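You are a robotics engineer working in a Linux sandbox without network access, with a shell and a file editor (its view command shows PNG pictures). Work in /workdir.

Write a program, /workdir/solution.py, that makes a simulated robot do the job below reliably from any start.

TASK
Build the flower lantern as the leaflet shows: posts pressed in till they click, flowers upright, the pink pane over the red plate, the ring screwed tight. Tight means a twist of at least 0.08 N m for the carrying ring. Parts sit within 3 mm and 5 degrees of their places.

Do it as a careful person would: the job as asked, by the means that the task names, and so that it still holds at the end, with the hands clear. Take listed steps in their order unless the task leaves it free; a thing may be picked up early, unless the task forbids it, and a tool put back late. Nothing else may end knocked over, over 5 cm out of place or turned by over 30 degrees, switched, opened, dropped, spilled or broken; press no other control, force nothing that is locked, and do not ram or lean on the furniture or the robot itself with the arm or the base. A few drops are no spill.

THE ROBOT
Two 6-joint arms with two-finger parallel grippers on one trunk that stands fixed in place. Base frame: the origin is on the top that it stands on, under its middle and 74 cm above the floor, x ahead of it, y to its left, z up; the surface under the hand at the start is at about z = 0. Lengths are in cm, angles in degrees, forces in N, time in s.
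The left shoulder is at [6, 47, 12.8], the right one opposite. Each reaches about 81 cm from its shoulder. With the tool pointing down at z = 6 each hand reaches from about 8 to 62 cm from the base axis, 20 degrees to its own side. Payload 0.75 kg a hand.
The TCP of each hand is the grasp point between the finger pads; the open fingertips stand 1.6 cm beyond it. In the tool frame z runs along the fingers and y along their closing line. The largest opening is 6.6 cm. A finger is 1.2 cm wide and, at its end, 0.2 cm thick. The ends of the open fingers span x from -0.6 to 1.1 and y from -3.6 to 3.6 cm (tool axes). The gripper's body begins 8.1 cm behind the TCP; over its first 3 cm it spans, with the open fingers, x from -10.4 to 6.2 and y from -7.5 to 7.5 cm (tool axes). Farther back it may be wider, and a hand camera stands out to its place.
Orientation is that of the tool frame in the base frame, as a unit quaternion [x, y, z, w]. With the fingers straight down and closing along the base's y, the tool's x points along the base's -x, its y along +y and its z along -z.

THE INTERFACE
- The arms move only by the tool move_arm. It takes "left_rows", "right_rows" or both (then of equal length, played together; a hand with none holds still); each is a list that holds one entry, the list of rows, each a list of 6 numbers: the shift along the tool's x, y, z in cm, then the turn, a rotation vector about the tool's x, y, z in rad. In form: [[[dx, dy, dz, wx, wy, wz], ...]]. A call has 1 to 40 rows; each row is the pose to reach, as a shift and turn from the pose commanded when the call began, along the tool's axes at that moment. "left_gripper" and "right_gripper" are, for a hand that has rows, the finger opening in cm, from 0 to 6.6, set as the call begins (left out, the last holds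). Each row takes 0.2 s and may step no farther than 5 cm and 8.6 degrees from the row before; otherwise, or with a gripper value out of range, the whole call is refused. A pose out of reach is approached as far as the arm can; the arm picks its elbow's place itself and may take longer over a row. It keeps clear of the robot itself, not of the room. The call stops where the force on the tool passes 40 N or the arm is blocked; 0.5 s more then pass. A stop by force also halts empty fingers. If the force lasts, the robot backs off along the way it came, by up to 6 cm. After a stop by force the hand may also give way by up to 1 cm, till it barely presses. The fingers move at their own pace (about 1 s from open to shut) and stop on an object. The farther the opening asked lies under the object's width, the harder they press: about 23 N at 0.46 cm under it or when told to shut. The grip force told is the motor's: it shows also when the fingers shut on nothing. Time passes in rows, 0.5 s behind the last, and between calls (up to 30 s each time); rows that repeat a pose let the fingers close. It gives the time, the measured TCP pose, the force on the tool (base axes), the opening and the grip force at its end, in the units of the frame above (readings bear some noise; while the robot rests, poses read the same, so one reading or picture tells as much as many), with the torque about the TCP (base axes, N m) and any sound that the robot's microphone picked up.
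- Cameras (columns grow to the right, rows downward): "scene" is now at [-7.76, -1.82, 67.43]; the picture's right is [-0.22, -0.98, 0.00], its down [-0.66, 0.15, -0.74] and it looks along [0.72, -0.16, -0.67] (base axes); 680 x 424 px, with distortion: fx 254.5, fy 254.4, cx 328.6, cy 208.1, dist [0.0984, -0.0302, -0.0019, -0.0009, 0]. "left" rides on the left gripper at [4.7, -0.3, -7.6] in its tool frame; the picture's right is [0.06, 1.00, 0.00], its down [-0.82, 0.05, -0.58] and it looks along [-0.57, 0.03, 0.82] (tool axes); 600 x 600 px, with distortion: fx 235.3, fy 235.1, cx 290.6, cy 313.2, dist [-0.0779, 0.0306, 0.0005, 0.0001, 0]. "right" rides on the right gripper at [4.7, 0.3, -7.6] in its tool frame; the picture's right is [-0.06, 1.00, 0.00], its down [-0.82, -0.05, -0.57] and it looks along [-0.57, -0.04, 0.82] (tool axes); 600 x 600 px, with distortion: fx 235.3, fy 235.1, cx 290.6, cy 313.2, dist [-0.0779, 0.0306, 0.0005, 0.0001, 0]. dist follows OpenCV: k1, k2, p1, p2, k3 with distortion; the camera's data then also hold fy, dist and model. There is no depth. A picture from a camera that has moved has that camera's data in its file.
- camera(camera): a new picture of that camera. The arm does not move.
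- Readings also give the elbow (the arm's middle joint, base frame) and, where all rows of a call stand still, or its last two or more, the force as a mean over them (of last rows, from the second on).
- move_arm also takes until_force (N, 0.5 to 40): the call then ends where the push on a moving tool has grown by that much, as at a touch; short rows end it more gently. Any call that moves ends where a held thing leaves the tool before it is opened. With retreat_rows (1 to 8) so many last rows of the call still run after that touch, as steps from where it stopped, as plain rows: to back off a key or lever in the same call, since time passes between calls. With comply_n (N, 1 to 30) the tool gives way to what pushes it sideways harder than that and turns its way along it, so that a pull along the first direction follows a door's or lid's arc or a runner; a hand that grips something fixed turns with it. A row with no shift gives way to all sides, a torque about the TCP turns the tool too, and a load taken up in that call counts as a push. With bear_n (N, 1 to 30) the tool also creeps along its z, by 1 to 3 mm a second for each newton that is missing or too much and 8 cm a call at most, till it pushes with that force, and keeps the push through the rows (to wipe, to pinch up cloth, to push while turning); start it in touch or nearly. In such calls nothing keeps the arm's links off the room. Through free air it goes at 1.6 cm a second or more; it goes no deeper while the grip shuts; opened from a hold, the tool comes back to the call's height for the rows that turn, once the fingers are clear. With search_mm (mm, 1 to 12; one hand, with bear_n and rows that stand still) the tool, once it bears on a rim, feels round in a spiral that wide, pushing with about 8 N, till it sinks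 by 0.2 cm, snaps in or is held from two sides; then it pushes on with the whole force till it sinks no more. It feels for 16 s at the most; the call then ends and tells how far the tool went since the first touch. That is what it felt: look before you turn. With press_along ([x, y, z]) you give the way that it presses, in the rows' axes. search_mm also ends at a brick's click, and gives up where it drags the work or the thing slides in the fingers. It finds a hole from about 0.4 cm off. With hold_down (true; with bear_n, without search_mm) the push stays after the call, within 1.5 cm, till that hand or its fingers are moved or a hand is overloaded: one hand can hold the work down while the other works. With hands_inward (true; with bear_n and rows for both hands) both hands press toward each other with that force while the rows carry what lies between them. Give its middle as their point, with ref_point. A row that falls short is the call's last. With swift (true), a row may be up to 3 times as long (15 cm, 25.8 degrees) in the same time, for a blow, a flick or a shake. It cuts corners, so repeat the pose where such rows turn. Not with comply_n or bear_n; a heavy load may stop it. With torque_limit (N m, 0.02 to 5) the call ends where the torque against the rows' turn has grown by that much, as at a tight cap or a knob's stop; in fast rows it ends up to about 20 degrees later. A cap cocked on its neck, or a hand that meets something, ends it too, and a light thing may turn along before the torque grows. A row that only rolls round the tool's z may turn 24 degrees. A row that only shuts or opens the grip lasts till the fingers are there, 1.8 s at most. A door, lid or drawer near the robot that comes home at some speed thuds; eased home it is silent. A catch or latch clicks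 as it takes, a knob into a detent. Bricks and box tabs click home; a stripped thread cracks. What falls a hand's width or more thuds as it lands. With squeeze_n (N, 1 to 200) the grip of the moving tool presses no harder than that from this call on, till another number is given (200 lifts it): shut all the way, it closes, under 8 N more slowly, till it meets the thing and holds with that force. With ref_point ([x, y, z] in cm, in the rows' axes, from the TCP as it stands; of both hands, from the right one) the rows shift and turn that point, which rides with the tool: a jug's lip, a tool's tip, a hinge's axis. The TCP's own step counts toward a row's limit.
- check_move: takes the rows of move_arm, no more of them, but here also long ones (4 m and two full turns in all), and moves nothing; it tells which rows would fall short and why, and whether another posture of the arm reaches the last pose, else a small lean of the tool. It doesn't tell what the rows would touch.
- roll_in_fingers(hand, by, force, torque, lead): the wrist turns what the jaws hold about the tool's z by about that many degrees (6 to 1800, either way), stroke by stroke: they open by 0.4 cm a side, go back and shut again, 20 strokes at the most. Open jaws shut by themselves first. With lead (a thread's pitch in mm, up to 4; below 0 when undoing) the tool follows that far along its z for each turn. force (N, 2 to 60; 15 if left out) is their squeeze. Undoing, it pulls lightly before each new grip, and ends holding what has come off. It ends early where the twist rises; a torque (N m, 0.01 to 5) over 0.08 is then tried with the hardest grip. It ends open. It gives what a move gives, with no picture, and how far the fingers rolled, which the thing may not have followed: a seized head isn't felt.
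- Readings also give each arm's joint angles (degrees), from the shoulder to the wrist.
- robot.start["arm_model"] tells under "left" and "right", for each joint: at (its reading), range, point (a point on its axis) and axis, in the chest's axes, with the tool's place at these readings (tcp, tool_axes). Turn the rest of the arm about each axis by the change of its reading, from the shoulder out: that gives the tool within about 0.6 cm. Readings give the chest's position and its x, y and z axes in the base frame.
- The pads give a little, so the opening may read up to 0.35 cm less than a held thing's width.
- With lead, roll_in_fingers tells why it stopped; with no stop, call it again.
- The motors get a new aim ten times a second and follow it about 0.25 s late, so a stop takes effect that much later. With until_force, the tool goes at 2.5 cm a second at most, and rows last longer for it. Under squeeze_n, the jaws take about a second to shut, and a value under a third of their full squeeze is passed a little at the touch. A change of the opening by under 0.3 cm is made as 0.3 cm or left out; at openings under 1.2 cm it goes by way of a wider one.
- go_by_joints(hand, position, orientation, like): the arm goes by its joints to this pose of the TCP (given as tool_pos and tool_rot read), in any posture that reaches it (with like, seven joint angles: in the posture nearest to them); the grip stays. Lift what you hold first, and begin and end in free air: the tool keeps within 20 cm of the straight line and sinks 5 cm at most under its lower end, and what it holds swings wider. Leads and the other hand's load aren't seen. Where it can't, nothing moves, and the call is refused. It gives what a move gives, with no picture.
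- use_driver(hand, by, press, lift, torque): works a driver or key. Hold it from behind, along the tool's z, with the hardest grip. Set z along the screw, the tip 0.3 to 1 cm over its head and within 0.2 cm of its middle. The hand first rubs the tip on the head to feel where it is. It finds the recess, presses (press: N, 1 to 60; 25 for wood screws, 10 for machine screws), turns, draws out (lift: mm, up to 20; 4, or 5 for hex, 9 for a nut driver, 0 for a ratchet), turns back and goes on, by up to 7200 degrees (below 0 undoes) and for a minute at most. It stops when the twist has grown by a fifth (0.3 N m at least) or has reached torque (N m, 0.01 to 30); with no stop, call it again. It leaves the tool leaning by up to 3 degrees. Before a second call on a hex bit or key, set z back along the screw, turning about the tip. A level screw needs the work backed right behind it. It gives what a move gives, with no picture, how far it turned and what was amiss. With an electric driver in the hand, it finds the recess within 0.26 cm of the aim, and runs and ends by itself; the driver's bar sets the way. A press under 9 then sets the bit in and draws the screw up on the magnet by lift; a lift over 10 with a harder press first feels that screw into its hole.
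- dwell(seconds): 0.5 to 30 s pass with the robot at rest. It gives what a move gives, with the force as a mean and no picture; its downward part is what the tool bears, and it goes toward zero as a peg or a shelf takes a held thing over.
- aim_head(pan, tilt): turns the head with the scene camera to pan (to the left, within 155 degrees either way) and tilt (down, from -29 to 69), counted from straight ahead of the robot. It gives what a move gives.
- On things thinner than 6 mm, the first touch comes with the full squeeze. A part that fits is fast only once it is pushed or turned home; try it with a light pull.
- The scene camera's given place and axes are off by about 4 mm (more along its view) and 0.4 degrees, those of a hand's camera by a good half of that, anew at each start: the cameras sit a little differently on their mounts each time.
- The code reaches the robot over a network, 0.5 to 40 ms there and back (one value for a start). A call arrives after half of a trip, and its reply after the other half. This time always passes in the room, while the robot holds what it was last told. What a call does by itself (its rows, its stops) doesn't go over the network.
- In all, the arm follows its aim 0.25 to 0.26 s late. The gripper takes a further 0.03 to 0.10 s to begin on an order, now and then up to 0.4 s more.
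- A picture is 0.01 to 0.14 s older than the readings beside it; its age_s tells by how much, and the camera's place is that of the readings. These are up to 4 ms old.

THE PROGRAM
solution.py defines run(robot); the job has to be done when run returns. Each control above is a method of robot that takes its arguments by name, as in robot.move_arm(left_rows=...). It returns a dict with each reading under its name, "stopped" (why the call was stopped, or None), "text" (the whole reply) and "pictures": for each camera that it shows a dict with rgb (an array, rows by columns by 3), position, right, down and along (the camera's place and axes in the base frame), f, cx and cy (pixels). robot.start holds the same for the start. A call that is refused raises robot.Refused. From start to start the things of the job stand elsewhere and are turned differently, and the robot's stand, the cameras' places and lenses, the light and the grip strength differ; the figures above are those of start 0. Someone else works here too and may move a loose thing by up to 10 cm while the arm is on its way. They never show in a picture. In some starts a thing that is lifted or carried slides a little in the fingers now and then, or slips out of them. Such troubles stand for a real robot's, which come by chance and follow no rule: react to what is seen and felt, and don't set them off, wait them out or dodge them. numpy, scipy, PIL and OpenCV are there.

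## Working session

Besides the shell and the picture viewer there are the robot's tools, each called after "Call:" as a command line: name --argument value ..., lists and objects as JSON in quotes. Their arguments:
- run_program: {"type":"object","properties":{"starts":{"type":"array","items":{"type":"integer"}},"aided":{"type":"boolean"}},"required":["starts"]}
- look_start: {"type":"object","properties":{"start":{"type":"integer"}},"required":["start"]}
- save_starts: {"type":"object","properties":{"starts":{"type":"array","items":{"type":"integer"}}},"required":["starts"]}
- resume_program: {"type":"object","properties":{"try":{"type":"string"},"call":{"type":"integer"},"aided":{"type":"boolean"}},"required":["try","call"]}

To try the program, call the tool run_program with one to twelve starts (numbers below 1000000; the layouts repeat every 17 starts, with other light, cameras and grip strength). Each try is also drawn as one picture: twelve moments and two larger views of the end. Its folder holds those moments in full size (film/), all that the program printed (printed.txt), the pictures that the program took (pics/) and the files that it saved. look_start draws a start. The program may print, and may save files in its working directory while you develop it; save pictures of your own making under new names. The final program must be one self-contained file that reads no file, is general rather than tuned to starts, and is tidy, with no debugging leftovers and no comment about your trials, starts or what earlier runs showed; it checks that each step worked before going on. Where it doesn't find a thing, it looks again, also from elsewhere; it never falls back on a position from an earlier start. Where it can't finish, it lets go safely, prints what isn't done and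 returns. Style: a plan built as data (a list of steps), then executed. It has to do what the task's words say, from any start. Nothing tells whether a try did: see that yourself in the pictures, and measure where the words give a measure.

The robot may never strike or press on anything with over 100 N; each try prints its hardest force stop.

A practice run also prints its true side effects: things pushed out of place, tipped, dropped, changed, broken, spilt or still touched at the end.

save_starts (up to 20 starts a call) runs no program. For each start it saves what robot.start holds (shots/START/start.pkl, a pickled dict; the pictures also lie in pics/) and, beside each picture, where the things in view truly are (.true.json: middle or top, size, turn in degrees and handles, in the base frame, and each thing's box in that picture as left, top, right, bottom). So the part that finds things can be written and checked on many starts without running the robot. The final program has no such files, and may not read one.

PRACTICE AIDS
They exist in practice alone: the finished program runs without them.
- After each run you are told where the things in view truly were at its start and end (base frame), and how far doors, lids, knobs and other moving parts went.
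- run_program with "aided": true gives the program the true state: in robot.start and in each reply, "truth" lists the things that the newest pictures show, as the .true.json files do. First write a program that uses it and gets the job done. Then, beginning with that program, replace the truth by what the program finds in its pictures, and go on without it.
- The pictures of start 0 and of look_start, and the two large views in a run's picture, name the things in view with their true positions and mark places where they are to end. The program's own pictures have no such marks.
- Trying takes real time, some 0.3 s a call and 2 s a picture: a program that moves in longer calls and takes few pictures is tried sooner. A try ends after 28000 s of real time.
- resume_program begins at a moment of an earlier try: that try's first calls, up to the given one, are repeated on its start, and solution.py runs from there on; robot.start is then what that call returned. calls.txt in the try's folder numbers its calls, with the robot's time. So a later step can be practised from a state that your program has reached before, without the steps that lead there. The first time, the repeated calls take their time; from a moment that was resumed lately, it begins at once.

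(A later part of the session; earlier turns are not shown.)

```bash
cd /workdir && cat src/h_steps.py; cat dev/x2.py dev/r0.py dev/hooks.py dev/lib.py
```

```text
# ------------------------------------------------------------------------------------- steps

WORKPLACE = np.array([40.5, -11.5, 0])      # the right hand can work all round the lantern here
MEETING = np.array([38., 0., 10.])          # where the left hand passes a pane to the right
ROOF_SEAT = POST_TOP - .75


def bring_base(bench):
    """Slides the base to where the right hand can work on it, with its sides along x and y."""
    base = bench.base

    def room(T):
        return min(Body(BASE, T).gap(other) - (2 if other.shape is LIGHT else 0) for other in bench.others(base))

    places = [pose(WORKPLACE + shift) for shift in sorted(grid((-2, -2), (2.1, 2.1), 1).reshape(-1, 3), key=norm)]
    place = max(places, key=lambda T: min(room(T), .8))
    arm, goal = take(bench, base, bench.arms, BASE_GRIPS, [place @ spin(turn) for turn in QUARTERS], 1)
    half = nudged(base.T, offset(raised(goal, .4), base.T) / 2)
    half = max((pose(shift) @ half for shift in (0 * X, 2 * Y, -2 * Y, 2 * X, -2 * X)), key=lambda T: min(room(T), .8))
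    arm.slide(arm.bringing(half), arm.bringing(raised(goal, .4)), step=1)
    arm.settle(arm.bringing(goal))
    release(arm)
    examine(bench, arm, base)
    base.T = nearest(base.T, place)
    require(norm(offset(base.T, place) / [1.5, 1.5, 1, 2, 2, 8]) < 1, 'the base has not followed')


def fetch(bench, shape, arms, ways, seat, turns, height):
    """Brings a part to height above its seat on the base; gives the arm, and the seat as it is turned."""
    base = bench.base
    arm, goal = take(bench, bench.part(shape), arms, ways, [base.T @ seat @ spin(turn) for turn in turns], height)
    seat = inverse(base.T) @ goal
    bench.park(bench.other(arm))
    bench.travel(arm, arm.bringing(raised(base.T @ seat, height)))
    return arm, seat


def enter(bench, arm, mouth, point, within):
    """Feeds a point of the load into its opening; mouth is the load's pose on the base as it gets there."""
    target = apply(bench.base.T @ mouth, point)
    arm.settle(arm.bringing(raised(bench.base.T @ mouth, .5)))
    arm.aim(point, target, within)
    print('  aimed', arm.gains(point)[0] - target, offset(arm.load.T, bench.base.T @ mouth)[3:])  #dbg
    for push in (.5, .8):
        height = arm.dip(point, target[2] - push)
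        print('  dip', arm.gains(point)[0] - target, arm.reply[arm.side + '_contact_force'], arm.wind)  #dbg
        if height < target[2] - .3:
            return True
    return False


def lodge(bench, arm, mouth, point, within):
    """Looks, aims and tries till the load has entered its opening."""
    check(bench, arm)
    for _ in range(6):
        arm.settle(arm.bringing(raised(bench.base.T @ mouth, .8)))
        check(bench, arm)
        if enter(bench, arm, mouth, point, within):
            return
    raise Trouble('the part does not enter its place')


def confirm(bench, arm, part, seat):
    """Makes sure by a picture that a part sits in its place."""
    view, base = bench.look(arm), bench.base
    part.ride(base)
    part.local = seat
    marks = [base] + [post for post in bench.fitted(POST) if post is not part]
    fit([view], marks, bench.things, {base: STEADY}, (6, 4, 3, 2, 2))
    support = fit([view], [part], bench.things, {part: NEAR}, (4, 3, 2, 2))[0]
    error = offset(part.local, seat)
    tell(bench, part, '  confirm %d %.2f %s' % (view.number, support, error))  #dbg
    part.local = seat
    if support < .5 or norm(error[:3]) > .5 or norm(error[3:5]) > 4:
        part.ride(None)
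        raise Trouble('the part does not sit in its place')


def fit_light(bench):
    arm, seat = fetch(bench, LIGHT, bench.arms, LIGHT_GRIPS, pose(WELL_FLOOR * Z), ALL_ROUND, 4.5)
    light = arm.load
    lodge(bench, arm, raised(seat, BASE_TOP - WELL_FLOOR), np.zeros(3), .08)
    arm.slide(arm.bringing(raised(bench.base.T @ seat, .25)), step=.5, free=False)
    release(arm)
    confirm(bench, arm, light, seat)


def fit_post(bench, x, y):
    """Sets a post into a socket and presses it in till it clicks."""
    socket = pose((x * SOCKET, y * SOCKET, SOCKET_FLOOR))
    arm, seat = fetch(bench, POST, [bench.right], POST_GRIPS, socket, QUARTERS, 4)
    post, arm.clicked = arm.load, False
    lodge(bench, arm, raised(seat, BASE_TOP - SOCKET_FLOOR), np.zeros(3), .05)
    arm.slide(arm.bringing(raised(bench.base.T @ seat, .1)), step=.4, free=False)
    arm.press(6)
    print('  clicked', arm.clicked)  #dbg
    release(arm)
    confirm(bench, arm, post, seat)
    if not arm.clicked:
        top = apply(post.T, 12.7 * Z)
        heading = bearing(top - SHOULDERS[arm.side])
        tip = tool(top, heading, 8) @ pose(-1.6 * Z)
        arm.fingers(0)
        arm.slide(raised(tip, 1.5))
        arm.settle(raised(tip, .6))
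        arm.slide(tip, free=False)
        arm.press(6)
        arm.slide(raised(tip, 4))
        print('  clicked', arm.clicked)  #dbg


def find_plate(bench):
    """Looks at the sides of the base in turn for the red plate."""
    base = bench.base
    for turn in (0, 270, 180, 90):
        side = base.T @ spin(turn)
        eyes = [apply(side, (x, -7 - out, height)) for x in (0, -7, 7) for out, height in ((14, 24), (9, 26))]
        view = bench.look_from(eyes, apply(side, (0, -7, 1.2)), bench.arms)
        fit([view], [base] + bench.fitted(POST), bench.things, {view: STEADY})
        samples = apply(side, [(x, -6.9, z) for x in (-1.2, -.6, 0, .6, 1.2) for z in (.8, 1.2, 1.6)])
        print('  plate', view.number, turn, view.at(view.share('red'), view.project(samples)).mean())  #dbg
        if view.at(view.share('red'), view.project(samples)).mean() > .4:
            bench.plate = turn
            return
    raise Trouble('the red plate is not in sight')


def offer(bench, part, ways, goals):
    """Has the left hand hold a part out to the right hand, unless that has it already."""
    if part.carrier is not bench.right:
        arm, goal = take(bench, part, [bench.left], ways, goals, 0)
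        require(measure(bench, bench.look(arm), part) > .5, 'the part is not seen in the fingers')
        bench.park(bench.right)
        bench.travel(arm, arm.bringing(goal))


def fit_pane(bench, colour, turn):
    """Slides a pane down between two posts, at a turn from the red plate."""
    pane, base = bench.part(PANES[colour]), bench.base
    offer(bench, pane, PANE_SIDE_GRIPS, [pose(MEETING) @ spin(90 + half) for half in HALVES])
    slot = spin(bench.plate + turn) @ pose((0, -SOCKET, BASE_TOP))
    arm, seat = fetch(bench, pane.shape, [bench.right], PANE_TOP_GRIPS, slot, HALVES, 14)
    checkpoint(bench, 'above_' + colour)  #dbg
    near = np.sign(apply(inverse(pane.T), arm.camera(arm.q)[:3, 3])[0])
    corner = near * 4.2 * X

    def cocked(angle, inward, depth):
        """The pane with its near corner lowest, inward of the groove's floor and depth below its mouth."""
        place = corner - near * (inward - .05) * X + (POST_TOP - BASE_TOP - depth) * Z
        return seat @ pose(place) @ spin(near * angle, Y) @ pose(-corner)

    lodge(bench, arm, cocked(4.5, .22, 0), corner, .05)
    arm.slide(*(arm.bringing(base.T @ cocked(*stage))
                for stage in ((4.5, -.15, .5), (4, -.15, 1.1), (0, .05, 2.5))), step=.3, free=False)
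    print('  in', offset(pane.T, base.T @ cocked(0, .05, 2.5)), arm.reply['right_contact_force'], arm.wind)  #dbg
    check(bench, arm)
    tell(bench, pane, '  in %s' % offset(pane.T, base.T @ cocked(0, .05, 2.5)))  #dbg
    require(norm(offset(pane.T, base.T @ cocked(0, .05, 2.5)) / [.6, .6, .8, 4, 4, 4]) < 1, 'the pane is stuck')
    arm.slide(arm.bringing(raised(base.T @ seat, .2)), step=.8, free=False)
    print('  down', offset(pane.T, base.T @ seat), arm.reply['right_contact_force'], arm.wind)  #dbg
    release(arm)
    confirm(bench, arm, pane, seat)


def fit_roof(bench):
    arm, seat = fetch(bench, ROOF, [bench.right], ROOF_GRIPS, pose(ROOF_SEAT * Z), QUARTERS, 4)
    roof = arm.load
    checkpoint(bench, 'above_roof')  #dbg
    lodge(bench, arm, raised(seat, POST_TOP - ROOF_SEAT), np.zeros(3), .06)
    arm.slide(arm.bringing(bench.base.T @ seat), step=.4, free=False)
    release(arm)
    confirm(bench, arm, roof, seat)


def fit_ring(bench):
    ring = bench.part(RING)
    if not ring.carrier and lean(ring.T) < 45:
        place = np.r_[ring.middle[:2], ring.bottom]
        goals = [pose(place) @ T for tilt in (90, -90) for T in resting(RING, [0], tilt, ALL_ROUND)]
        arm, goal = take(bench, ring, [bench.left], STANDING_RING_GRIPS, goals, 4)
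        set_down(bench, arm, goal)
        examine(bench, arm, ring)
    offer(bench, ring, LYING_RING_GRIPS, [raised(pose(MEETING), 6) @ spin(25, X) @ spin(half - 20) for half in HALVES])
    seat = pose((ROOF_SEAT + 5.95) * Z)
    arm, seat = fetch(bench, RING, [bench.right], RING_TOP_GRIPS, seat, ALL_ROUND, 3)
    checkpoint(bench, 'above_ring')  #dbg
    check(bench, arm)


STEPS = [('cal', Bench.calibrate), ('survey', Bench.survey), ('base', bring_base), ('light', fit_light),
         ('post1', fit_post, 1, 1), ('post2', fit_post, 1, -1), ('post3', fit_post, -1, 1), ('post4', fit_post, -1, -1),
         ('plate', find_plate), ('blue', fit_pane, 'blue', 180), ('yellow', fit_pane, 'yellow', -90), ('green', fit_pane, 'green', 90),
         ('pink', fit_pane, 'pink', 0), ('roof', fit_roof), ('ring', fit_ring)]
def go(b, first=None, last=None):
    names = [s[0] for s in STEPS]
    try:
        for name, f, *args in STEPS[names.index(first) if first else 0: names.index(last) + 1 if last else None]:
            f(b, *args); checkpoint(b, name)
    except Exception:
        print(traceback.format_exc()); checkpoint(b, 'fail')
def run(robot):
    go(Bench(Proxy(robot)))

# ---- dev hooks
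import pickle, time, sys, traceback, os
np.set_printoptions(precision=2, suppress=True, linewidth=200)
if __name__ == '<run_path>':
    _log = open('log.txt', 'w', buffering=1); _print = print
    def print(*a, **k): _print(*a, file=_log, **k)
class Proxy:
    def __init__(s, robot): s.__dict__.update(r=robot, n=0, shots=0, clock=0, start=robot.start, Refused=robot.Refused, last=robot.start, truth=robot.start.get('truth', []))
    def __getattr__(s, k):
        f = getattr(s.r, k)
        def call(**kw):
            r = f(**kw); s.n += 1; s.last = r; s.clock = r.get('clock', s.clock)
            if k == 'camera': s.truth = r.get('truth', [])
            if r.get('stopped'): print('   [%d] STOP' % s.n, r['stopped'])
            extra = {a: b for a, b in r.items() if 'sound' in a or 'heard' in a}
            if extra: print('   [%d]' % s.n, extra)
            return r
        return call
def _names():
    d = {id(v): ('g', k) for k, v in globals().items() if isinstance(v, (type, Shape, Body)) and not k.startswith('_') and (not isinstance(v, type) or v.__module__ == Shape.__module__)}
    d.update({id(v): ('p', k) for k, v in PANES.items()}); return d
def dump(obj, name):
    names = _names()
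    class P(pickle.Pickler):
        def persistent_id(s, o): return ('r', 0) if isinstance(o, Proxy) else names.get(id(o))
    with open(name, 'wb') as f: P(f).dump(obj)
def undump(name, robot=None):
    class U(pickle.Unpickler):
        def persistent_load(s, p): return robot if p[0] == 'r' else PANES[p[1]] if p[0] == 'p' else globals()[p[1]]
    return U(open(name, 'rb')).load()
_look = Bench.look
def _saving_look(self, arm=None):
    v = _look(self, arm); r = self.robot; name = arm.side if arm else 'scene'
    v.number = r.shots
    dump(dict(pic=r.last['pictures'][name], cam=name, T=v.T, tint=v.tint, hands=v.hands, truth=r.truth, call=r.n, things=self.things,
              arms={a.side: dict(q=a.q, error=a.error, gap=a.gap, mount=a.mount, T=a.T, load=a.load) for a in self.arms}), 'shot%03d.pkl' % r.shots)
    r.shots += 1
    return v
Bench.look = _saving_look
def true_of(truth, body):
    key = {BASE: 'base', POST: 'corner post', ROOF: 'roof', RING: 'ring', LIGHT: 'votive'}.get(body.shape, body.shape.colour + ' flower')
    c = [t for t in truth if key in t['name']]
    return min(c, key=lambda t: norm(np.array(t['centre']) - body.middle)) if c else None
def tell(bench, body, tag=''):
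    t = true_of(bench.robot.truth, body)
    s = '%s %s %s yaw %.1f lean %.1f' % (tag, body.shape.colour, body.T[:3, 3], bearing(body.T[:3, 0]), lean(body.T))
    if t: s += ' | true c %s yaw %s tilt %s foot %s dxy %s' % (t['centre'], t['yaw'], t['tilt'], t['foot_top_z'], (body.middle - t['centre'])[:2])
    print(s)
def checkpoint(bench, tag):
    dump((bench, bench.robot.n, bench.robot.shots), 'state_%s.pkl' % tag)
    print('== %s call %d clock %.0f real %.0f cpu %.0f' % (tag, bench.robot.n, bench.robot.clock, time.time() - _t0, time.process_time()))
_t0 = time.time()
def resume(robot, run, tag):
    p = Proxy(robot); bench, p.n, p.shots = undump('/workdir/runs/%s/state_%s.pkl' % (run, tag), p); return bench
import os, pickle, glob, time, sys, json
for _f in sorted(glob.glob('/workdir/src/[a-z]_*.py')) + ['/workdir/dev/hooks.py']: exec(compile(open(_f).read(), _f, 'exec'))
def load(run, i):
    s = undump(f'/workdir/runs/{run}/shot{i:03d}.pkl'); v = View(s['pic']); v.T, v.tint, v.hands, v.s = s['T'], s['tint'], s['hands'], s
    return v
def overlay(view, bodies, scene=(), crop=None, sc=2, reach=3, hands=False):
    img = cv2.resize(view.rgb[..., ::-1].copy(), None, fx=sc, fy=sc, interpolation=cv2.INTER_CUBIC)
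    pts = []
    for b in bodies:
        o = Outline(view, b, list(scene) + list(bodies)); o.search(reach)
        if not len(o.local): continue
        P, e, _ = o.errors(); uv = view.project(P); pts.append(uv)
        for p, ee, s, bo in zip(uv, e, o.seen, o.border):
            col = (0, 0, 255) if not s or abs(ee) > 1.2 else (0, 255, 0) if bo else (255, 128, 0)
            cv2.circle(img, tuple((((p + .5) * sc - .5) * 8).astype(int)), 6, col, -1, cv2.LINE_AA, 3)
    if hands:
        m = cv2.resize(view.silhouette(view.hands), None, fx=sc, fy=sc, interpolation=cv2.INTER_NEAREST)
        cv2.drawContours(img, cv2.findContours(m, cv2.RETR_LIST, cv2.CHAIN_APPROX_NONE)[0], -1, (255, 0, 255), 1)
    if isinstance(crop, str) and pts:
        p = np.vstack(pts); crop = np.r_[np.maximum(p.min(0) - 15, 0), p.max(0) + 15].astype(int)
    if crop is not None and not isinstance(crop, str): img = img[int(crop[1] * sc):int(crop[3] * sc), int(crop[0] * sc):int(crop[2] * sc)]
    return img
def sheet(ims, cols, out='/workdir/v/a.png', cell=None):
    if cell: ims = [cv2.resize(i, None, fx=min(cell[0] / i.shape[1], cell[1] / i.shape[0]), fy=min(cell[0] / i.shape[1], cell[1] / i.shape[0]), interpolation=cv2.INTER_AREA) for i in ims]
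    H = max(i.shape[0] for i in ims); W = max(i.shape[1] for i in ims)
    ims = [cv2.copyMakeBorder(i, 0, H - i.shape[0], 0, W - i.shape[1], 0) for i in ims]
    while len(ims) % cols: ims.append(ims[0] * 0)
    cv2.imwrite(out, np.vstack([np.hstack(ims[j:j + cols]) for j in range(0, len(ims), cols)]))
def truebody(t):
    n = t['name']; c = np.array(t['centre'])
    sh = BASE if 'base' in n else POST if 'corner post' in n else ROOF if 'roof' in n else RING if 'ring' in n else LIGHT if 'votive' in n else PANES.get(n.split()[0])
    if sh is None: return None
    return Body(sh, pose((c[0], c[1], t['foot_top_z'][0]), rot(t['yaw'] * Z)))
def truths(k):
    tr = {}
    for c in ('scene', 'left', 'right'):
        for t in json.load(open(f'/workdir/shots/{k}/pics/000_{c}.true.json'))['things']: tr[t['name'] + str(t['centre'])] = t
    return list(tr.values())
class Fake:
    "kinematic robot without pictures"
    Refused = Exception
    def __init__(s, k):
        s.start = pickle.load(open(f'/workdir/shots/{k}/start.pkl', 'rb')); s.n = s.rows = 0
        s.T = {h: read_pose(s.start, h) for h in ('left', 'right')}; s.gap = dict(left=6.6, right=6.6); s.c = {h: links(h, joints(h, T) + SAG)[2] for h, T in s.T.items()}
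    def reply(s):
        r = dict(stopped=None); s.n += 1
        for h, T in s.T.items(): r.update({h + '_tool_pos': T[:3, 3], h + '_tool_rot': Rotation.from_matrix(T[:3, :3]).as_quat(), h + '_finger_gap': s.gap[h], h + '_finger_force': 0, h + '_contact_force': 0})
        return r
    def move_arm(s, **kw):
        for h in s.T:
            if h + '_rows' in kw:
                rows = np.array(kw[h + '_rows'][0]); s.rows += len(rows); q0 = joints(h, s.T[h]); last = np.eye(4)
                for row in rows:
                    D = pose(row[:3], rot(np.degrees(row[3:]))); o = offset(D, last); last = D; assert norm(o[:3]) <= 5 and norm(o[3:]) <= 8.6
                    c = joints(h, s.c[h] @ D) - SAG; q0 = np.clip(q0, c - PLAY, c + PLAY)
                s.c[h] = s.c[h] @ D; s.T[h] = links(h, q0)[2]
            if h + '_gripper' in kw: s.gap[h] = max(kw[h + '_gripper'], .4)
        return s.reply()
```

```bash
cd /workdir && ls runs | tail -30; ls runs/021*; sed -n 1,140p runs/021*3*/log.txt 2>/dev/null | head -200
```

```text
009_start0
010_start0
011_start0
012_start0
013_start0
014_start0
015_start0
016_start0
017_start0
017_start10
017_start7
018_start0
018_start10
018_start7
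019_start0
019_start10
019_start11
019_start4
019_start7
019_start9
020_start0
020_start3
020_start9
021_start0
021_start12
021_start16
021_start3
021_start7
021_start9
022_start3
runs/021_start0:
calls.txt
film
film.png
log.txt
pics
printed.txt
shot000.pkl
shot001.pkl
shot002.pkl
shot003.pkl
shot004.pkl
shot005.pkl
shot006.pkl
shot007.pkl
shot008.pkl
shot009.pkl
shot010.pkl
shot011.pkl
shot012.pkl
shot013.pkl
shot014.pkl
shot015.pkl
shot016.pkl
shot017.pkl
shot018.pkl
shot019.pkl
shot020.pkl
shot021.pkl
shot022.pkl
shot023.pkl
shot024.pkl
shot025.pkl
shot026.pkl
shot027.pkl
shot028.pkl
shot029.pkl
shot030.pkl
shot031.pkl
shot032.pkl
shot033.pkl
shot034.pkl
shot035.pkl
shot036.pkl
shot037.pkl
shot038.pkl
shot039.pkl
shot040.pkl
shot041.pkl
shot042.pkl
shot043.pkl
shot044.pkl
shot045.pkl
shot046.pkl
shot047.pkl
shot048.pkl
shot049.pkl
shot050.pkl
shot051.pkl
shot052.pkl
shot053.pkl
solution.py
state_above_blue.pkl
state_base.pkl
state_cal.pkl
state_fail.pkl
state_light.pkl
state_plate.pkl
state_post1.pkl
state_post2.pkl
state_post3.pkl
state_post4.pkl
state_survey.pkl

runs/021_start12:
calls.txt
film
film.png
log.txt
pics
printed.txt
shot000.pkl
shot001.pkl
shot002.pkl
shot003.pkl
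shot004.pkl
shot005.pkl
shot006.pkl
shot007.pkl
shot008.pkl
shot009.pkl
shot010.pkl
shot011.pkl
shot012.pkl
shot013.pkl
shot014.pkl
shot015.pkl
shot016.pkl
shot017.pkl
shot018.pkl
shot019.pkl
shot020.pkl
shot021.pkl
shot022.pkl
shot023.pkl
shot024.pkl
shot025.pkl
shot026.pkl
shot027.pkl
shot028.pkl
shot029.pkl
shot030.pkl
shot031.pkl
shot032.pkl
shot033.pkl
shot034.pkl
shot035.pkl
shot036.pkl
shot037.pkl
shot038.pkl
shot039.pkl
shot040.pkl
shot041.pkl
shot042.pkl
shot043.pkl
shot044.pkl
shot045.pkl
shot046.pkl
shot047.pkl
shot048.pkl
shot049.pkl
shot050.pkl
shot051.pkl
shot052.pkl
solution.py
state_above_blue.pkl
state_base.pkl
state_cal.pkl
state_fail.pkl
state_light.pkl
state_plate.pkl
state_post1.pkl
state_post2.pkl
state_post3.pkl
state_post4.pkl
state_survey.pkl

runs/021_start16:
calls.txt
film
film.png
log.txt
pics
printed.txt
shot000.pkl
shot001.pkl
shot002.pkl
shot003.pkl
shot004.pkl
shot005.pkl
shot006.pkl
shot007.pkl
shot008.pkl
shot009.pkl
shot010.pkl
shot011.pkl
shot012.pkl
shot013.pkl
shot014.pkl
shot015.pkl
shot016.pkl
shot017.pkl
shot018.pkl
shot019.pkl
shot020.pkl
shot021.pkl
shot022.pkl
shot023.pkl
shot024.pkl
shot025.pkl
shot026.pkl
shot027.pkl
shot028.pkl
shot029.pkl
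shot030.pkl
shot031.pkl
shot032.pkl
shot033.pkl
shot034.pkl
shot035.pkl
shot036.pkl
shot037.pkl
shot038.pkl
shot039.pkl
shot040.pkl
shot041.pkl
shot042.pkl
shot043.pkl
shot044.pkl
shot045.pkl
shot046.pkl
shot047.pkl
shot048.pkl
shot049.pkl
shot050.pkl
shot051.pkl
shot052.pkl
shot053.pkl
solution.py
state_above_blue.pkl
state_base.pkl
state_cal.pkl
state_fail.pkl
state_light.pkl
state_plate.pkl
state_post1.pkl
state_post2.pkl
state_post3.pkl
state_post4.pkl
state_survey.pkl

runs/021_start3:
calls.txt
film
film.png
log.txt
pics
printed.txt
shot000.pkl
shot001.pkl
shot002.pkl
shot003.pkl
shot004.pkl
shot005.pkl
shot006.pkl
shot007.pkl
shot008.pkl
shot009.pkl
shot010.pkl
shot011.pkl
shot012.pkl
shot013.pkl
shot014.pkl
shot015.pkl
shot016.pkl
shot017.pkl
shot018.pkl
shot019.pkl
shot020.pkl
shot021.pkl
shot022.pkl
shot023.pkl
shot024.pkl
shot025.pkl
shot026.pkl
shot027.pkl
shot028.pkl
shot029.pkl
shot030.pkl
shot031.pkl
shot032.pkl
shot033.pkl
shot034.pkl
shot035.pkl
shot036.pkl
shot037.pkl
shot038.pkl
shot039.pkl
shot040.pkl
shot041.pkl
shot042.pkl
shot043.pkl
shot044.pkl
shot045.pkl
shot046.pkl
shot047.pkl
shot048.pkl
shot049.pkl
shot050.pkl
solution.py
state_above_blue.pkl
state_base.pkl
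state_cal.pkl
state_fail.pkl
state_light.pkl
state_plate.pkl
state_post1.pkl
state_post2.pkl
state_post3.pkl
state_post4.pkl
state_survey.pkl

runs/021_start7:
calls.txt
film
film.png
log.txt
pics
printed.txt
shot000.pkl
shot001.pkl
shot002.pkl
shot003.pkl
shot004.pkl
shot005.pkl
shot006.pkl
shot007.pkl
shot008.pkl
shot009.pkl
shot010.pkl
shot011.pkl
shot012.pkl
shot013.pkl
shot014.pkl
shot015.pkl
shot016.pkl
shot017.pkl
shot018.pkl
shot019.pkl
shot020.pkl
shot021.pkl
shot022.pkl
shot023.pkl
shot024.pkl
solution.py
state_base.pkl
state_cal.pkl
state_fail.pkl
state_survey.pkl

runs/021_start9:
calls.txt
film
film.png
log.txt
pics
printed.txt
shot000.pkl
shot001.pkl
shot002.pkl
shot003.pkl
shot004.pkl
shot005.pkl
shot006.pkl
shot007.pkl
shot008.pkl
shot009.pkl
shot010.pkl
shot011.pkl
shot012.pkl
shot013.pkl
shot014.pkl
shot015.pkl
shot016.pkl
shot017.pkl
shot018.pkl
shot019.pkl
shot020.pkl
shot021.pkl
shot022.pkl
shot023.pkl
solution.py
state_base.pkl
state_cal.pkl
state_fail.pkl
state_survey.pkl
calibrated 12 0.3481255518799354 [-0.   -0.   -0.01] [-1.18  1.06 -0.49  1.28 -0.91 -0.18 -0.33  0.77  0.75  0.17  0.36  0.42  0.39  0.3   0.2 ] [-0.02 -0.56  0.47  3.32  1.23  3.42  0.51 -0.65  0.09  0.14  0.32  0.19  0.73  0.07  0.07]
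== cal call 30 clock 77 real 136 cpu 23
survey teal [ 50.23 -36.5    0.69] yaw 6.4 lean 0.8 | true c [50.8, -36.6, 4.3] yaw -173.0 tilt 0 foot [0.9, 7.6] dxy [-0.53  0.13]
survey blue [44.68 20.58  0.95] yaw 94.1 lean 0.8 | true c [44.8, 20.2, 6.5] yaw 94.0 tilt 2 foot [0.9, 12.1] dxy [-0.2   0.37]
survey yellow [57.78 21.23  0.78] yaw 93.6 lean 1.4 | true c [57.5, 21.1, 6.5] yaw 94.0 tilt 2 foot [0.9, 12.1] dxy [0.15 0.11]
survey green [38.45 19.99  1.05] yaw 91.8 lean 2.0 | true c [38.4, 19.8, 6.5] yaw 94.0 tilt 2 foot [0.9, 12.1] dxy [-0.1   0.07]
survey pink [51.45 21.21  0.91] yaw 94.0 lean 2.6 | true c [51.1, 20.7, 6.5] yaw 94.0 tilt 2 foot [0.9, 12.1] dxy [0.12 0.41]
survey white [ 39.84 -42.59   1.13] yaw 91.0 lean 0.5 | true c [40.0, -42.8, 7.5] yaw 92.0 tilt 0 foot [1.1, 13.8] dxy [-0.15  0.27]
survey white [ 39.68 -36.97   1.16] yaw 91.6 lean 0.4 | true c [39.8, -37.2, 7.5] yaw 92.0 tilt 0 foot [1.1, 13.8] dxy [-0.11  0.28]
survey white [ 39.6  -31.53   1.28] yaw -0.0 lean 0.6 | true c [39.6, -31.6, 7.5] yaw 92.0 tilt 0 foot [1.1, 13.8] dxy [-0.03  0.14]
survey white [ 38.78 -25.48   1.18] yaw 0.2 lean 0.1 | true c [39.4, -26.0, 7.5] yaw 92.0 tilt 0 foot [1.1, 13.8] dxy [-0.63  0.52]
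survey white [50.75  6.59 -0.06] yaw 1.2 lean 0.5 | true c [51.0, 6.2, 2.5] yaw 46.0 tilt 0 foot [0.0, 5.0] dxy [-0.26  0.41]
survey gold [38.74 33.05  1.19] yaw 114.7 lean 101.4 | true c [41.0, 33.3, 1.6] yaw 106.0 tilt 100 foot [0.1, 3.0] dxy [-0.33  0.61]
== survey call 43 clock 96 real 290 cpu 77
  choose right cost 0.61 tilt 21 heading 133
  examine 21 trust 0.87 wood [45.79 -8.52  0.06] yaw 43.6 lean 0.9 | true c [46.5, -8.8, 1.2] yaw -46.0 tilt 0 foot [0.0, 2.4] dxy [-0.71  0.3 ]
  choose right cost 0.23 tilt 19 heading 133
  at grasp [-0.07  0.   -0.09  0.04  0.06  0.38]
  gap 4.9 31.5 [-0.1   0.03 -0.04  0.28 -0.01 -0.15]
  examine 22 trust 0.94 wood [ 40.51 -11.6    0.02] yaw -0.4 lean 0.4 | true c [41.1, -11.7, 1.2] yaw -90.0 tilt 0 foot [0.0, 2.4] dxy [-0.6   0.11]
== base call 56 clock 147 real 355 cpu 80
  choose left cost 2.00 tilt 45 heading 2
  examine 23 trust 0.72 white [50.8   6.47  0.17] yaw -5.3 lean 1.1 | true c [51.0, 6.2, 2.5] yaw 46.0 tilt 0 foot [0.0, 5.0] dxy [-0.25  0.27]
  choose left cost 2.59 tilt 46 heading 10
  at grasp [-0.01 -0.05  0.02  0.06 -0.05  0.06]
  gap 3.6 30.9 [ 0.02 -0.01 -0.01 -0.13 -0.06  0.23]
  measure 24 0.89 [-0.05  0.24  0.12  2.32 -0.56  1.19]
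  check [1.] base [-0.15  0.27  0.01  1.26  0.76  0.28]
  measure 25 0.89 [-0.    0.02  0.    0.07  0.14  0.87]
  check [0.93] base [0.01 0.04 0.   0.16 0.1  0.01]
    aim [ 0.15  0.44 -0.  ] [ 0.01 -0.8   0.3 ]
    aim [ 0.15  0.43 -0.08] [ 0.19 -0.81  0.18]
    aim [0.07 0.4  0.01] [ 0.25 -0.78 -0.37]
  aimed [-0.02 -0.09  0.4 ] [ 0.   -0.03  0.05]
  dip [ 0.2  -0.08  0.32] [2.3, -1.5, 5.0] [ 0.07  1.49 -0.6   0.46  0.53 -0.85]
  dip [-0.06  0.1  -1.07] [-7.1, 8.2, 2.8] [ 0.08  1.28 -0.64  0.65  0.32 -0.88]
  confirm 26 0.90 [-0.07  0.13  0.1  -0.83 -0.2   0.09] white [ 40.34 -11.22   1.1 ] yaw -105.0 lean 0.8 | true c [41.1, -11.7, 3.5] yaw -57.0 tilt 0 foot [1.0, 6.0] dxy [-0.72  0.47]
== light call 86 clock 193 real 442 cpu 90
  choose right cost 0.80 tilt 25 heading 0
  examine 27 trust 0.93 white [ 39.03 -25.75   1.24] yaw 1.3 lean 0.6 | true c [39.4, -26.0, 7.5] yaw 92.0 tilt 0 foot [1.1, 13.8] dxy [-0.4   0.18]
  choose right cost 0.40 tilt 25 heading 1
  at grasp [-0.07 -0.08 -0.08  0.12  0.17  0.34]
  gap 1.7 30.8 [-0.06 -0.08 -0.12  0.03  0.16  0.2 ]
  measure 28 0.97 [ 0.15 -0.03  0.03  0.96  0.37 -0.41]
  check [0.99] base [ 0.05  0.01  0.15 -0.27 -0.44 -0.16]
  measure 29 0.96 [-0.   -0.    0.   -0.01 -0.04 -0.02]
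  check [0.99] base [ 0.03 -0.02 -0.05  0.03 -0.33  0.12]
    aim [ 0.02  0.68 -0.24] [ 0.12 -0.75  0.22]
    aim [ 0.09  0.95 -0.07] [ 0.08 -0.69  0.06]
    aim [0.02 0.83 0.2 ] [ 0.12 -0.78 -0.09]
    aim [0.07 0.65 0.35] [ 0.08 -0.76  0.24]
    aim [0.04 0.58 0.27] [ 0.14 -0.65  0.17]
    aim [ 0.    0.64 -0.06] [ 0.07 -0.7   0.31]
    aim [-0.08  0.92 -0.2 ] [ 0.08 -0.56 -0.21]
    aim [-0.11  0.96  0.01] [-0.19 -0.56 -0.13]
    aim [-0.11  1.    0.03] [-0.28 -0.6   0.04]
    aim [-0.06  0.94  0.13] [-0.35 -0.64  0.11]
  aimed [0.29 0.29 1.06] [ 0.77 -0.66 -0.09]
  dip [ 0.11 -0.01 -0.48] [-4.9, -6.5, 0.6] [-0.29  0.84  0.1   0.35  0.06 -0.57]
    press [-0.02 -0.03 -0.03  0.22 -0.03  0.04] [11.2, 16.1, 2.6] [-0.1  -0.56  0.58 -0.06 -0.33  0.08]
    press [ 0.01 -0.02 -0.03  0.45 -0.36  0.06] [3.6, 4.8, 0.3] [-0.09 -0.07  0.32  0.03 -0.04  0.01]
    press [ 0.01  0.02 -0.05  0.32 -0.5   0.15] [8.8, 12.8, 7.0] [-0.17  0.28  0.26  0.25  0.06 -0.  ]
    press [ 0.02  0.01 -0.05  0.47 -0.61 -0.06] [-3.7, -4.6, 0.5] [-0.21  0.73  0.03  0.5   0.33 -0.32]
    press [ 0.02  0.01 -0.05  0.47 -0.61 -0.06] [-6.2, -8.7, 1.9] [-0.26  1.16 -0.16  0.72  0.54 -0.55]
    press [ 0.05  0.01 -0.05  0.27 -0.25 -0.19] [-6.6, -12.6, 1.5] [-0.23  1.24  0.35  0.66  0.07 -0.51]
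  clicked False
  confirm 30 0.99 [-0.01 -0.01  0.21  0.2  -0.22  0.09] white [45.21 -6.69  1.5 ] yaw -0.2 lean 0.7 | true c [45.9, -7.0, 7.7] yaw 90.0 tilt 0 foot [1.3, 14.0] dxy [-0.69  0.23]
    press [ 0.05  0.05 -0.    0.25 -0.26 -0.02] [14.7, 16.3, 10.9] [-0.11 -0.36  0.76 -0.32 -0.21 -0.11]
    press [ 0.01 -0.   -0.01  0.44 -0.44  0.2 ] [12.1, 13.3, 10.2] [-0.09  0.17  0.44 -0.35  0.11  0.11]
    press [ 0.07 -0.18 -0.03  0.19 -0.68  0.05] [-1.1, -1.3, 4.8] [-0.04  0.81 -0.13  0.    0.45  0.19]
    press [-0.01 -0.12 -0.03  0.15 -0.31 -0.06] [-6.4, -6.9, 5.4] [-0.02  1.09  0.05  0.02  0.13  0.14]
    press [ 0.05 -0.06 -0.03  0.24 -0.53 -0.02] [-4.4, -5.1, 8.6] [-0.02  1.43  0.07  0.2   0.22  0.14]
    press [ 0.08 -0.02 -0.04  0.4  -0.58 -0.02] [-9.3, -10.7, 9.0] [-0.    1.79  0.03  0.29  0.42  0.15]
  clicked False
== post1 call 139 clock 251 real 548 cpu 95
  choose right cost 0.54 tilt 14 heading 90
  examine 31 trust 0.94 white [ 39.17 -31.32   1.22] yaw 1.4 lean 0.4 | true c [39.6, -31.6, 7.5] yaw 92.0 tilt 0 foot [1.1, 13.8] dxy [-0.41  0.32]
  choose right cost 0.13 tilt 15 heading 91
  at grasp [-0.02  0.01  0.09  0.34 -0.24 -0.03]
  gap 1.73 31.1 [ 0.01  0.03  0.25  0.45 -0.7   0.33]
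  measure 32 0.97 [ 0.16  0.05  0.05 -0.24 -0.14 -0.54]
  check [0.97 0.98] base [ 0.07  0.    0.14 -0.12 -0.21 -0.3 ]
  measure 33 0.98 [ 0.   -0.01 -0.   -0.04 -0.02  0.09]
  check [0.96 0.97] base [ 0.02  0.01 -0.02  0.11 -0.06 -0.04]
    aim [-0.04  0.53 -0.13] [-0.12  0.8  -0.3 ]
    aim [-0.05  0.61 -0.34] [-0.1   0.68 -0.31]
    aim [-0.04  0.62 -0.33] [-0.15  0.67 -0.56]
    aim [ 0.03  0.6  -0.08] [-0.01  0.7  -0.64]
    aim [ 0.03  0.6  -0.03] [-0.01  0.64 -0.53]
  aimed [0.1  0.03 0.57] [ 0.03 -0.08  0.05]
  dip [ 0.2   0.1  -0.07] [-5.0, -3.4, 3.9] [-0.01  1.07 -0.22 -0.15 -0.12  0.06]
  dip [ 0.04  0.03 -1.04] [-4.6, -2.9, 1.2] [-0.05  0.75 -0.15 -0.13 -0.09  0.03]
    press [-0.02 -0.02 -0.01  0.08 -0.08 -0.02] [13.3, 9.3, 3.5] [ 0.01 -0.58  0.64  0.06 -0.49 -0.03]
    press [-0.03 -0.02 -0.02  0.25 -0.21 -0.21] [11.9, 7.9, 5.6] [ 0.03 -0.18  0.63  0.02 -0.56 -0.24]
    press [-0.03 -0.02 -0.03  0.49 -0.44 -0.27] [0.0, 0.6, 4.2] [ 0.07  0.4   0.29 -0.13 -0.23 -0.29]
    press [-0.04 -0.03 -0.04  0.42 -0.57  0.04] [1.2, 1.1, 6.6] [ 0.08  0.94  0.06 -0.15 -0.06 -0.12]
    press [-0.03 -0.03 -0.06  0.42 -0.57  0.04] [-9.3, -6.0, 6.7] [ 0.1   1.45 -0.15 -0.2   0.12 -0.01]
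    press [ 0.04  0.02 -0.06  0.41 -0.23 -0.06] [-9.5, -7.5, 8.2] [ 0.18  1.63  0.19 -0.39 -0.19 -0.03]
  clicked False
  confirm 34 0.90 [ 0.01  0.11 -0.13  0.31 -0.03 -0.24] white [ 45.24 -16.02   1.23] yaw -0.8 lean 0.7 | true c [45.9, -16.4, 7.7] yaw 90.0 tilt 0 foot [1.3, 14.0] dxy [-0.67  0.29]
    press [ 0.09  0.06 -0.02  0.3  -0.51  0.11] [9.3, 6.7, 12.5] [-0.18  1.04  1.    0.32 -0.11  0.  ]
    press [ 0.07  0.04 -0.03  0.3  -0.51  0.11] [3.9, 3.6, 13.3] [-0.19  1.3   1.2   0.37 -0.16  0.07]
    press [ 0.02  0.12 -0.04  0.55 -0.16  0.  ] [2.1, 1.9, 15.2] [-0.14  1.44  1.6   0.01 -0.41  0.12]
   [180] {'heard': 'snap'}
    press [-0.06  0.04 -0.13  0.48 -0.31 -0.03] [2.7, 1.5, 17.9] [-0.16  1.88  1.36 -0.07 -0.21  0.08]
  clicked True
== post2 call 182 clock 298 real 643 cpu 100
  choose right cost 0.61 tilt 15 heading 92
  examine 35 trust 0.90 white [ 39.5  -36.93   1.15] yaw 91.1 lean 0.6 | true c [39.8, -37.2, 7.5] yaw 92.0 tilt 0 foot [1.1, 13.8] dxy [-0.3   0.35]
  choose right cost 0.18 tilt 14 heading 91
  at grasp [-0.02  0.11 -0.04  0.11 -0.09  0.3 ]
  gap 1.73 31.2 [ 0.    0.03 -0.11  0.01  0.02  0.06]
  measure 36 0.97 [ 0.14  0.13  0.11  0.16 -0.16  0.25]
  check [0.8  0.   0.98] base [-0.26 -0.3   0.06 -1.16  0.29  0.55]
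  measure 37 0.95 [-0.01 -0.03  0.02 -0.03  0.03 -0.06]
  check [0.87 0.   0.94] base [-0.04 -0.03 -0.02 -0.35  0.57  0.  ]
    aim [ 0.05  0.59 -0.07] [-0.07 -0.8  -0.22]
    aim [ 0.04  0.66 -0.1 ] [ 0.14 -0.75 -0.35]
    aim [0.02 0.71 0.05] [ 0.19 -0.69 -0.29]
  aimed [0.13 0.12 0.73] [ 0.34 -0.17  0.02]
  dip [ 0.06  0.06 -0.23] [-6.5, -9.1, 0.5] [ 0.06  1.07 -0.23 -0.04  0.23 -0.01]
  dip [ 0.03  0.02 -0.88] [-7.1, -7.7, -1.1] [ 0.09  0.97 -0.23 -0.11  0.41  0.09]
    press [-0.04 -0.05 -0.12  0.48 -0.29 -0.25] [11.8, 13.2, 1.7] [ 0.18 -0.34  0.03 -0.04  0.19  0.01]
    press [-0.05 -0.05 -0.12  0.48 -0.29 -0.25] [5.7, 7.2, 1.3] [ 0.18  0.19 -0.17 -0.08  0.28 -0.15]
    press [-0.05 -0.06 -0.12  0.49 -0.31 -0.09] [-4.7, -5.8, -2.8] [ 0.2   0.72 -0.38 -0.13  0.36 -0.12]
    press [-0.01 -0.02 -0.13  0.33 -0.18  0.11] [-8.6, -11.0, 0.4] [ 0.23  0.97 -0.16 -0.2   0.06  0.02]
    press [-0.   -0.   -0.13  0.33 -0.18  0.11] [-2.6, -4.0, 7.3] [ 0.25  1.27  0.01 -0.25 -0.17  0.09]
    press [ 0.06  0.1  -0.16  0.66 -0.33  0.07] [-3.9, -5.2, 8.7] [ 0.29  1.56  0.09 -0.44  0.05  0.25]
  clicked False
  confirm 38 0.99 [ 0.01  0.03  0.1   0.9  -0.65  0.14] white [35.59 -6.97  1.48] yaw 89.8 lean 0.3 | true c [36.4, -7.1, 7.7] yaw 91.0 tilt 0 foot [1.3, 14.0] dxy [-0.8   0.16]
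    press [ 0.07  0.1  -0.01  0.32 -0.34 -0.13] [6.5, 10.0, 14.5] [-0.27  1.33  0.38  0.09  0.39  0.05]
    press [ 0.    0.13 -0.01  0.52 -0.23 -0.12] [2.9, 4.6, 14.0] [-0.31  1.56  0.64 -0.04  0.33 -0.05]
   [221] {'heard': 'snap'}
    press [-0.04  0.02 -0.1   0.68 -0.28 -0.14] [4.3, 7.2, 18.1] [-0.29  2.1   0.23 -0.15  0.75 -0.13]
  clicked True
== post3 call 223 clock 345 real 729 cpu 105
  choose right cost 0.61 tilt 15 heading 91
  examine 39 trust 0.95 white [ 39.8  -42.57   1.23] yaw 90.8 lean 0.7 | true c [40.0, -42.8, 7.5] yaw 92.0 tilt 0 foot [1.1, 13.8] dxy [-0.2   0.31]
  choose right cost 0.17 tilt 14 heading 91
  at grasp [-0.04  0.03 -0.07 -0.31 -0.07  0.2 ]
```

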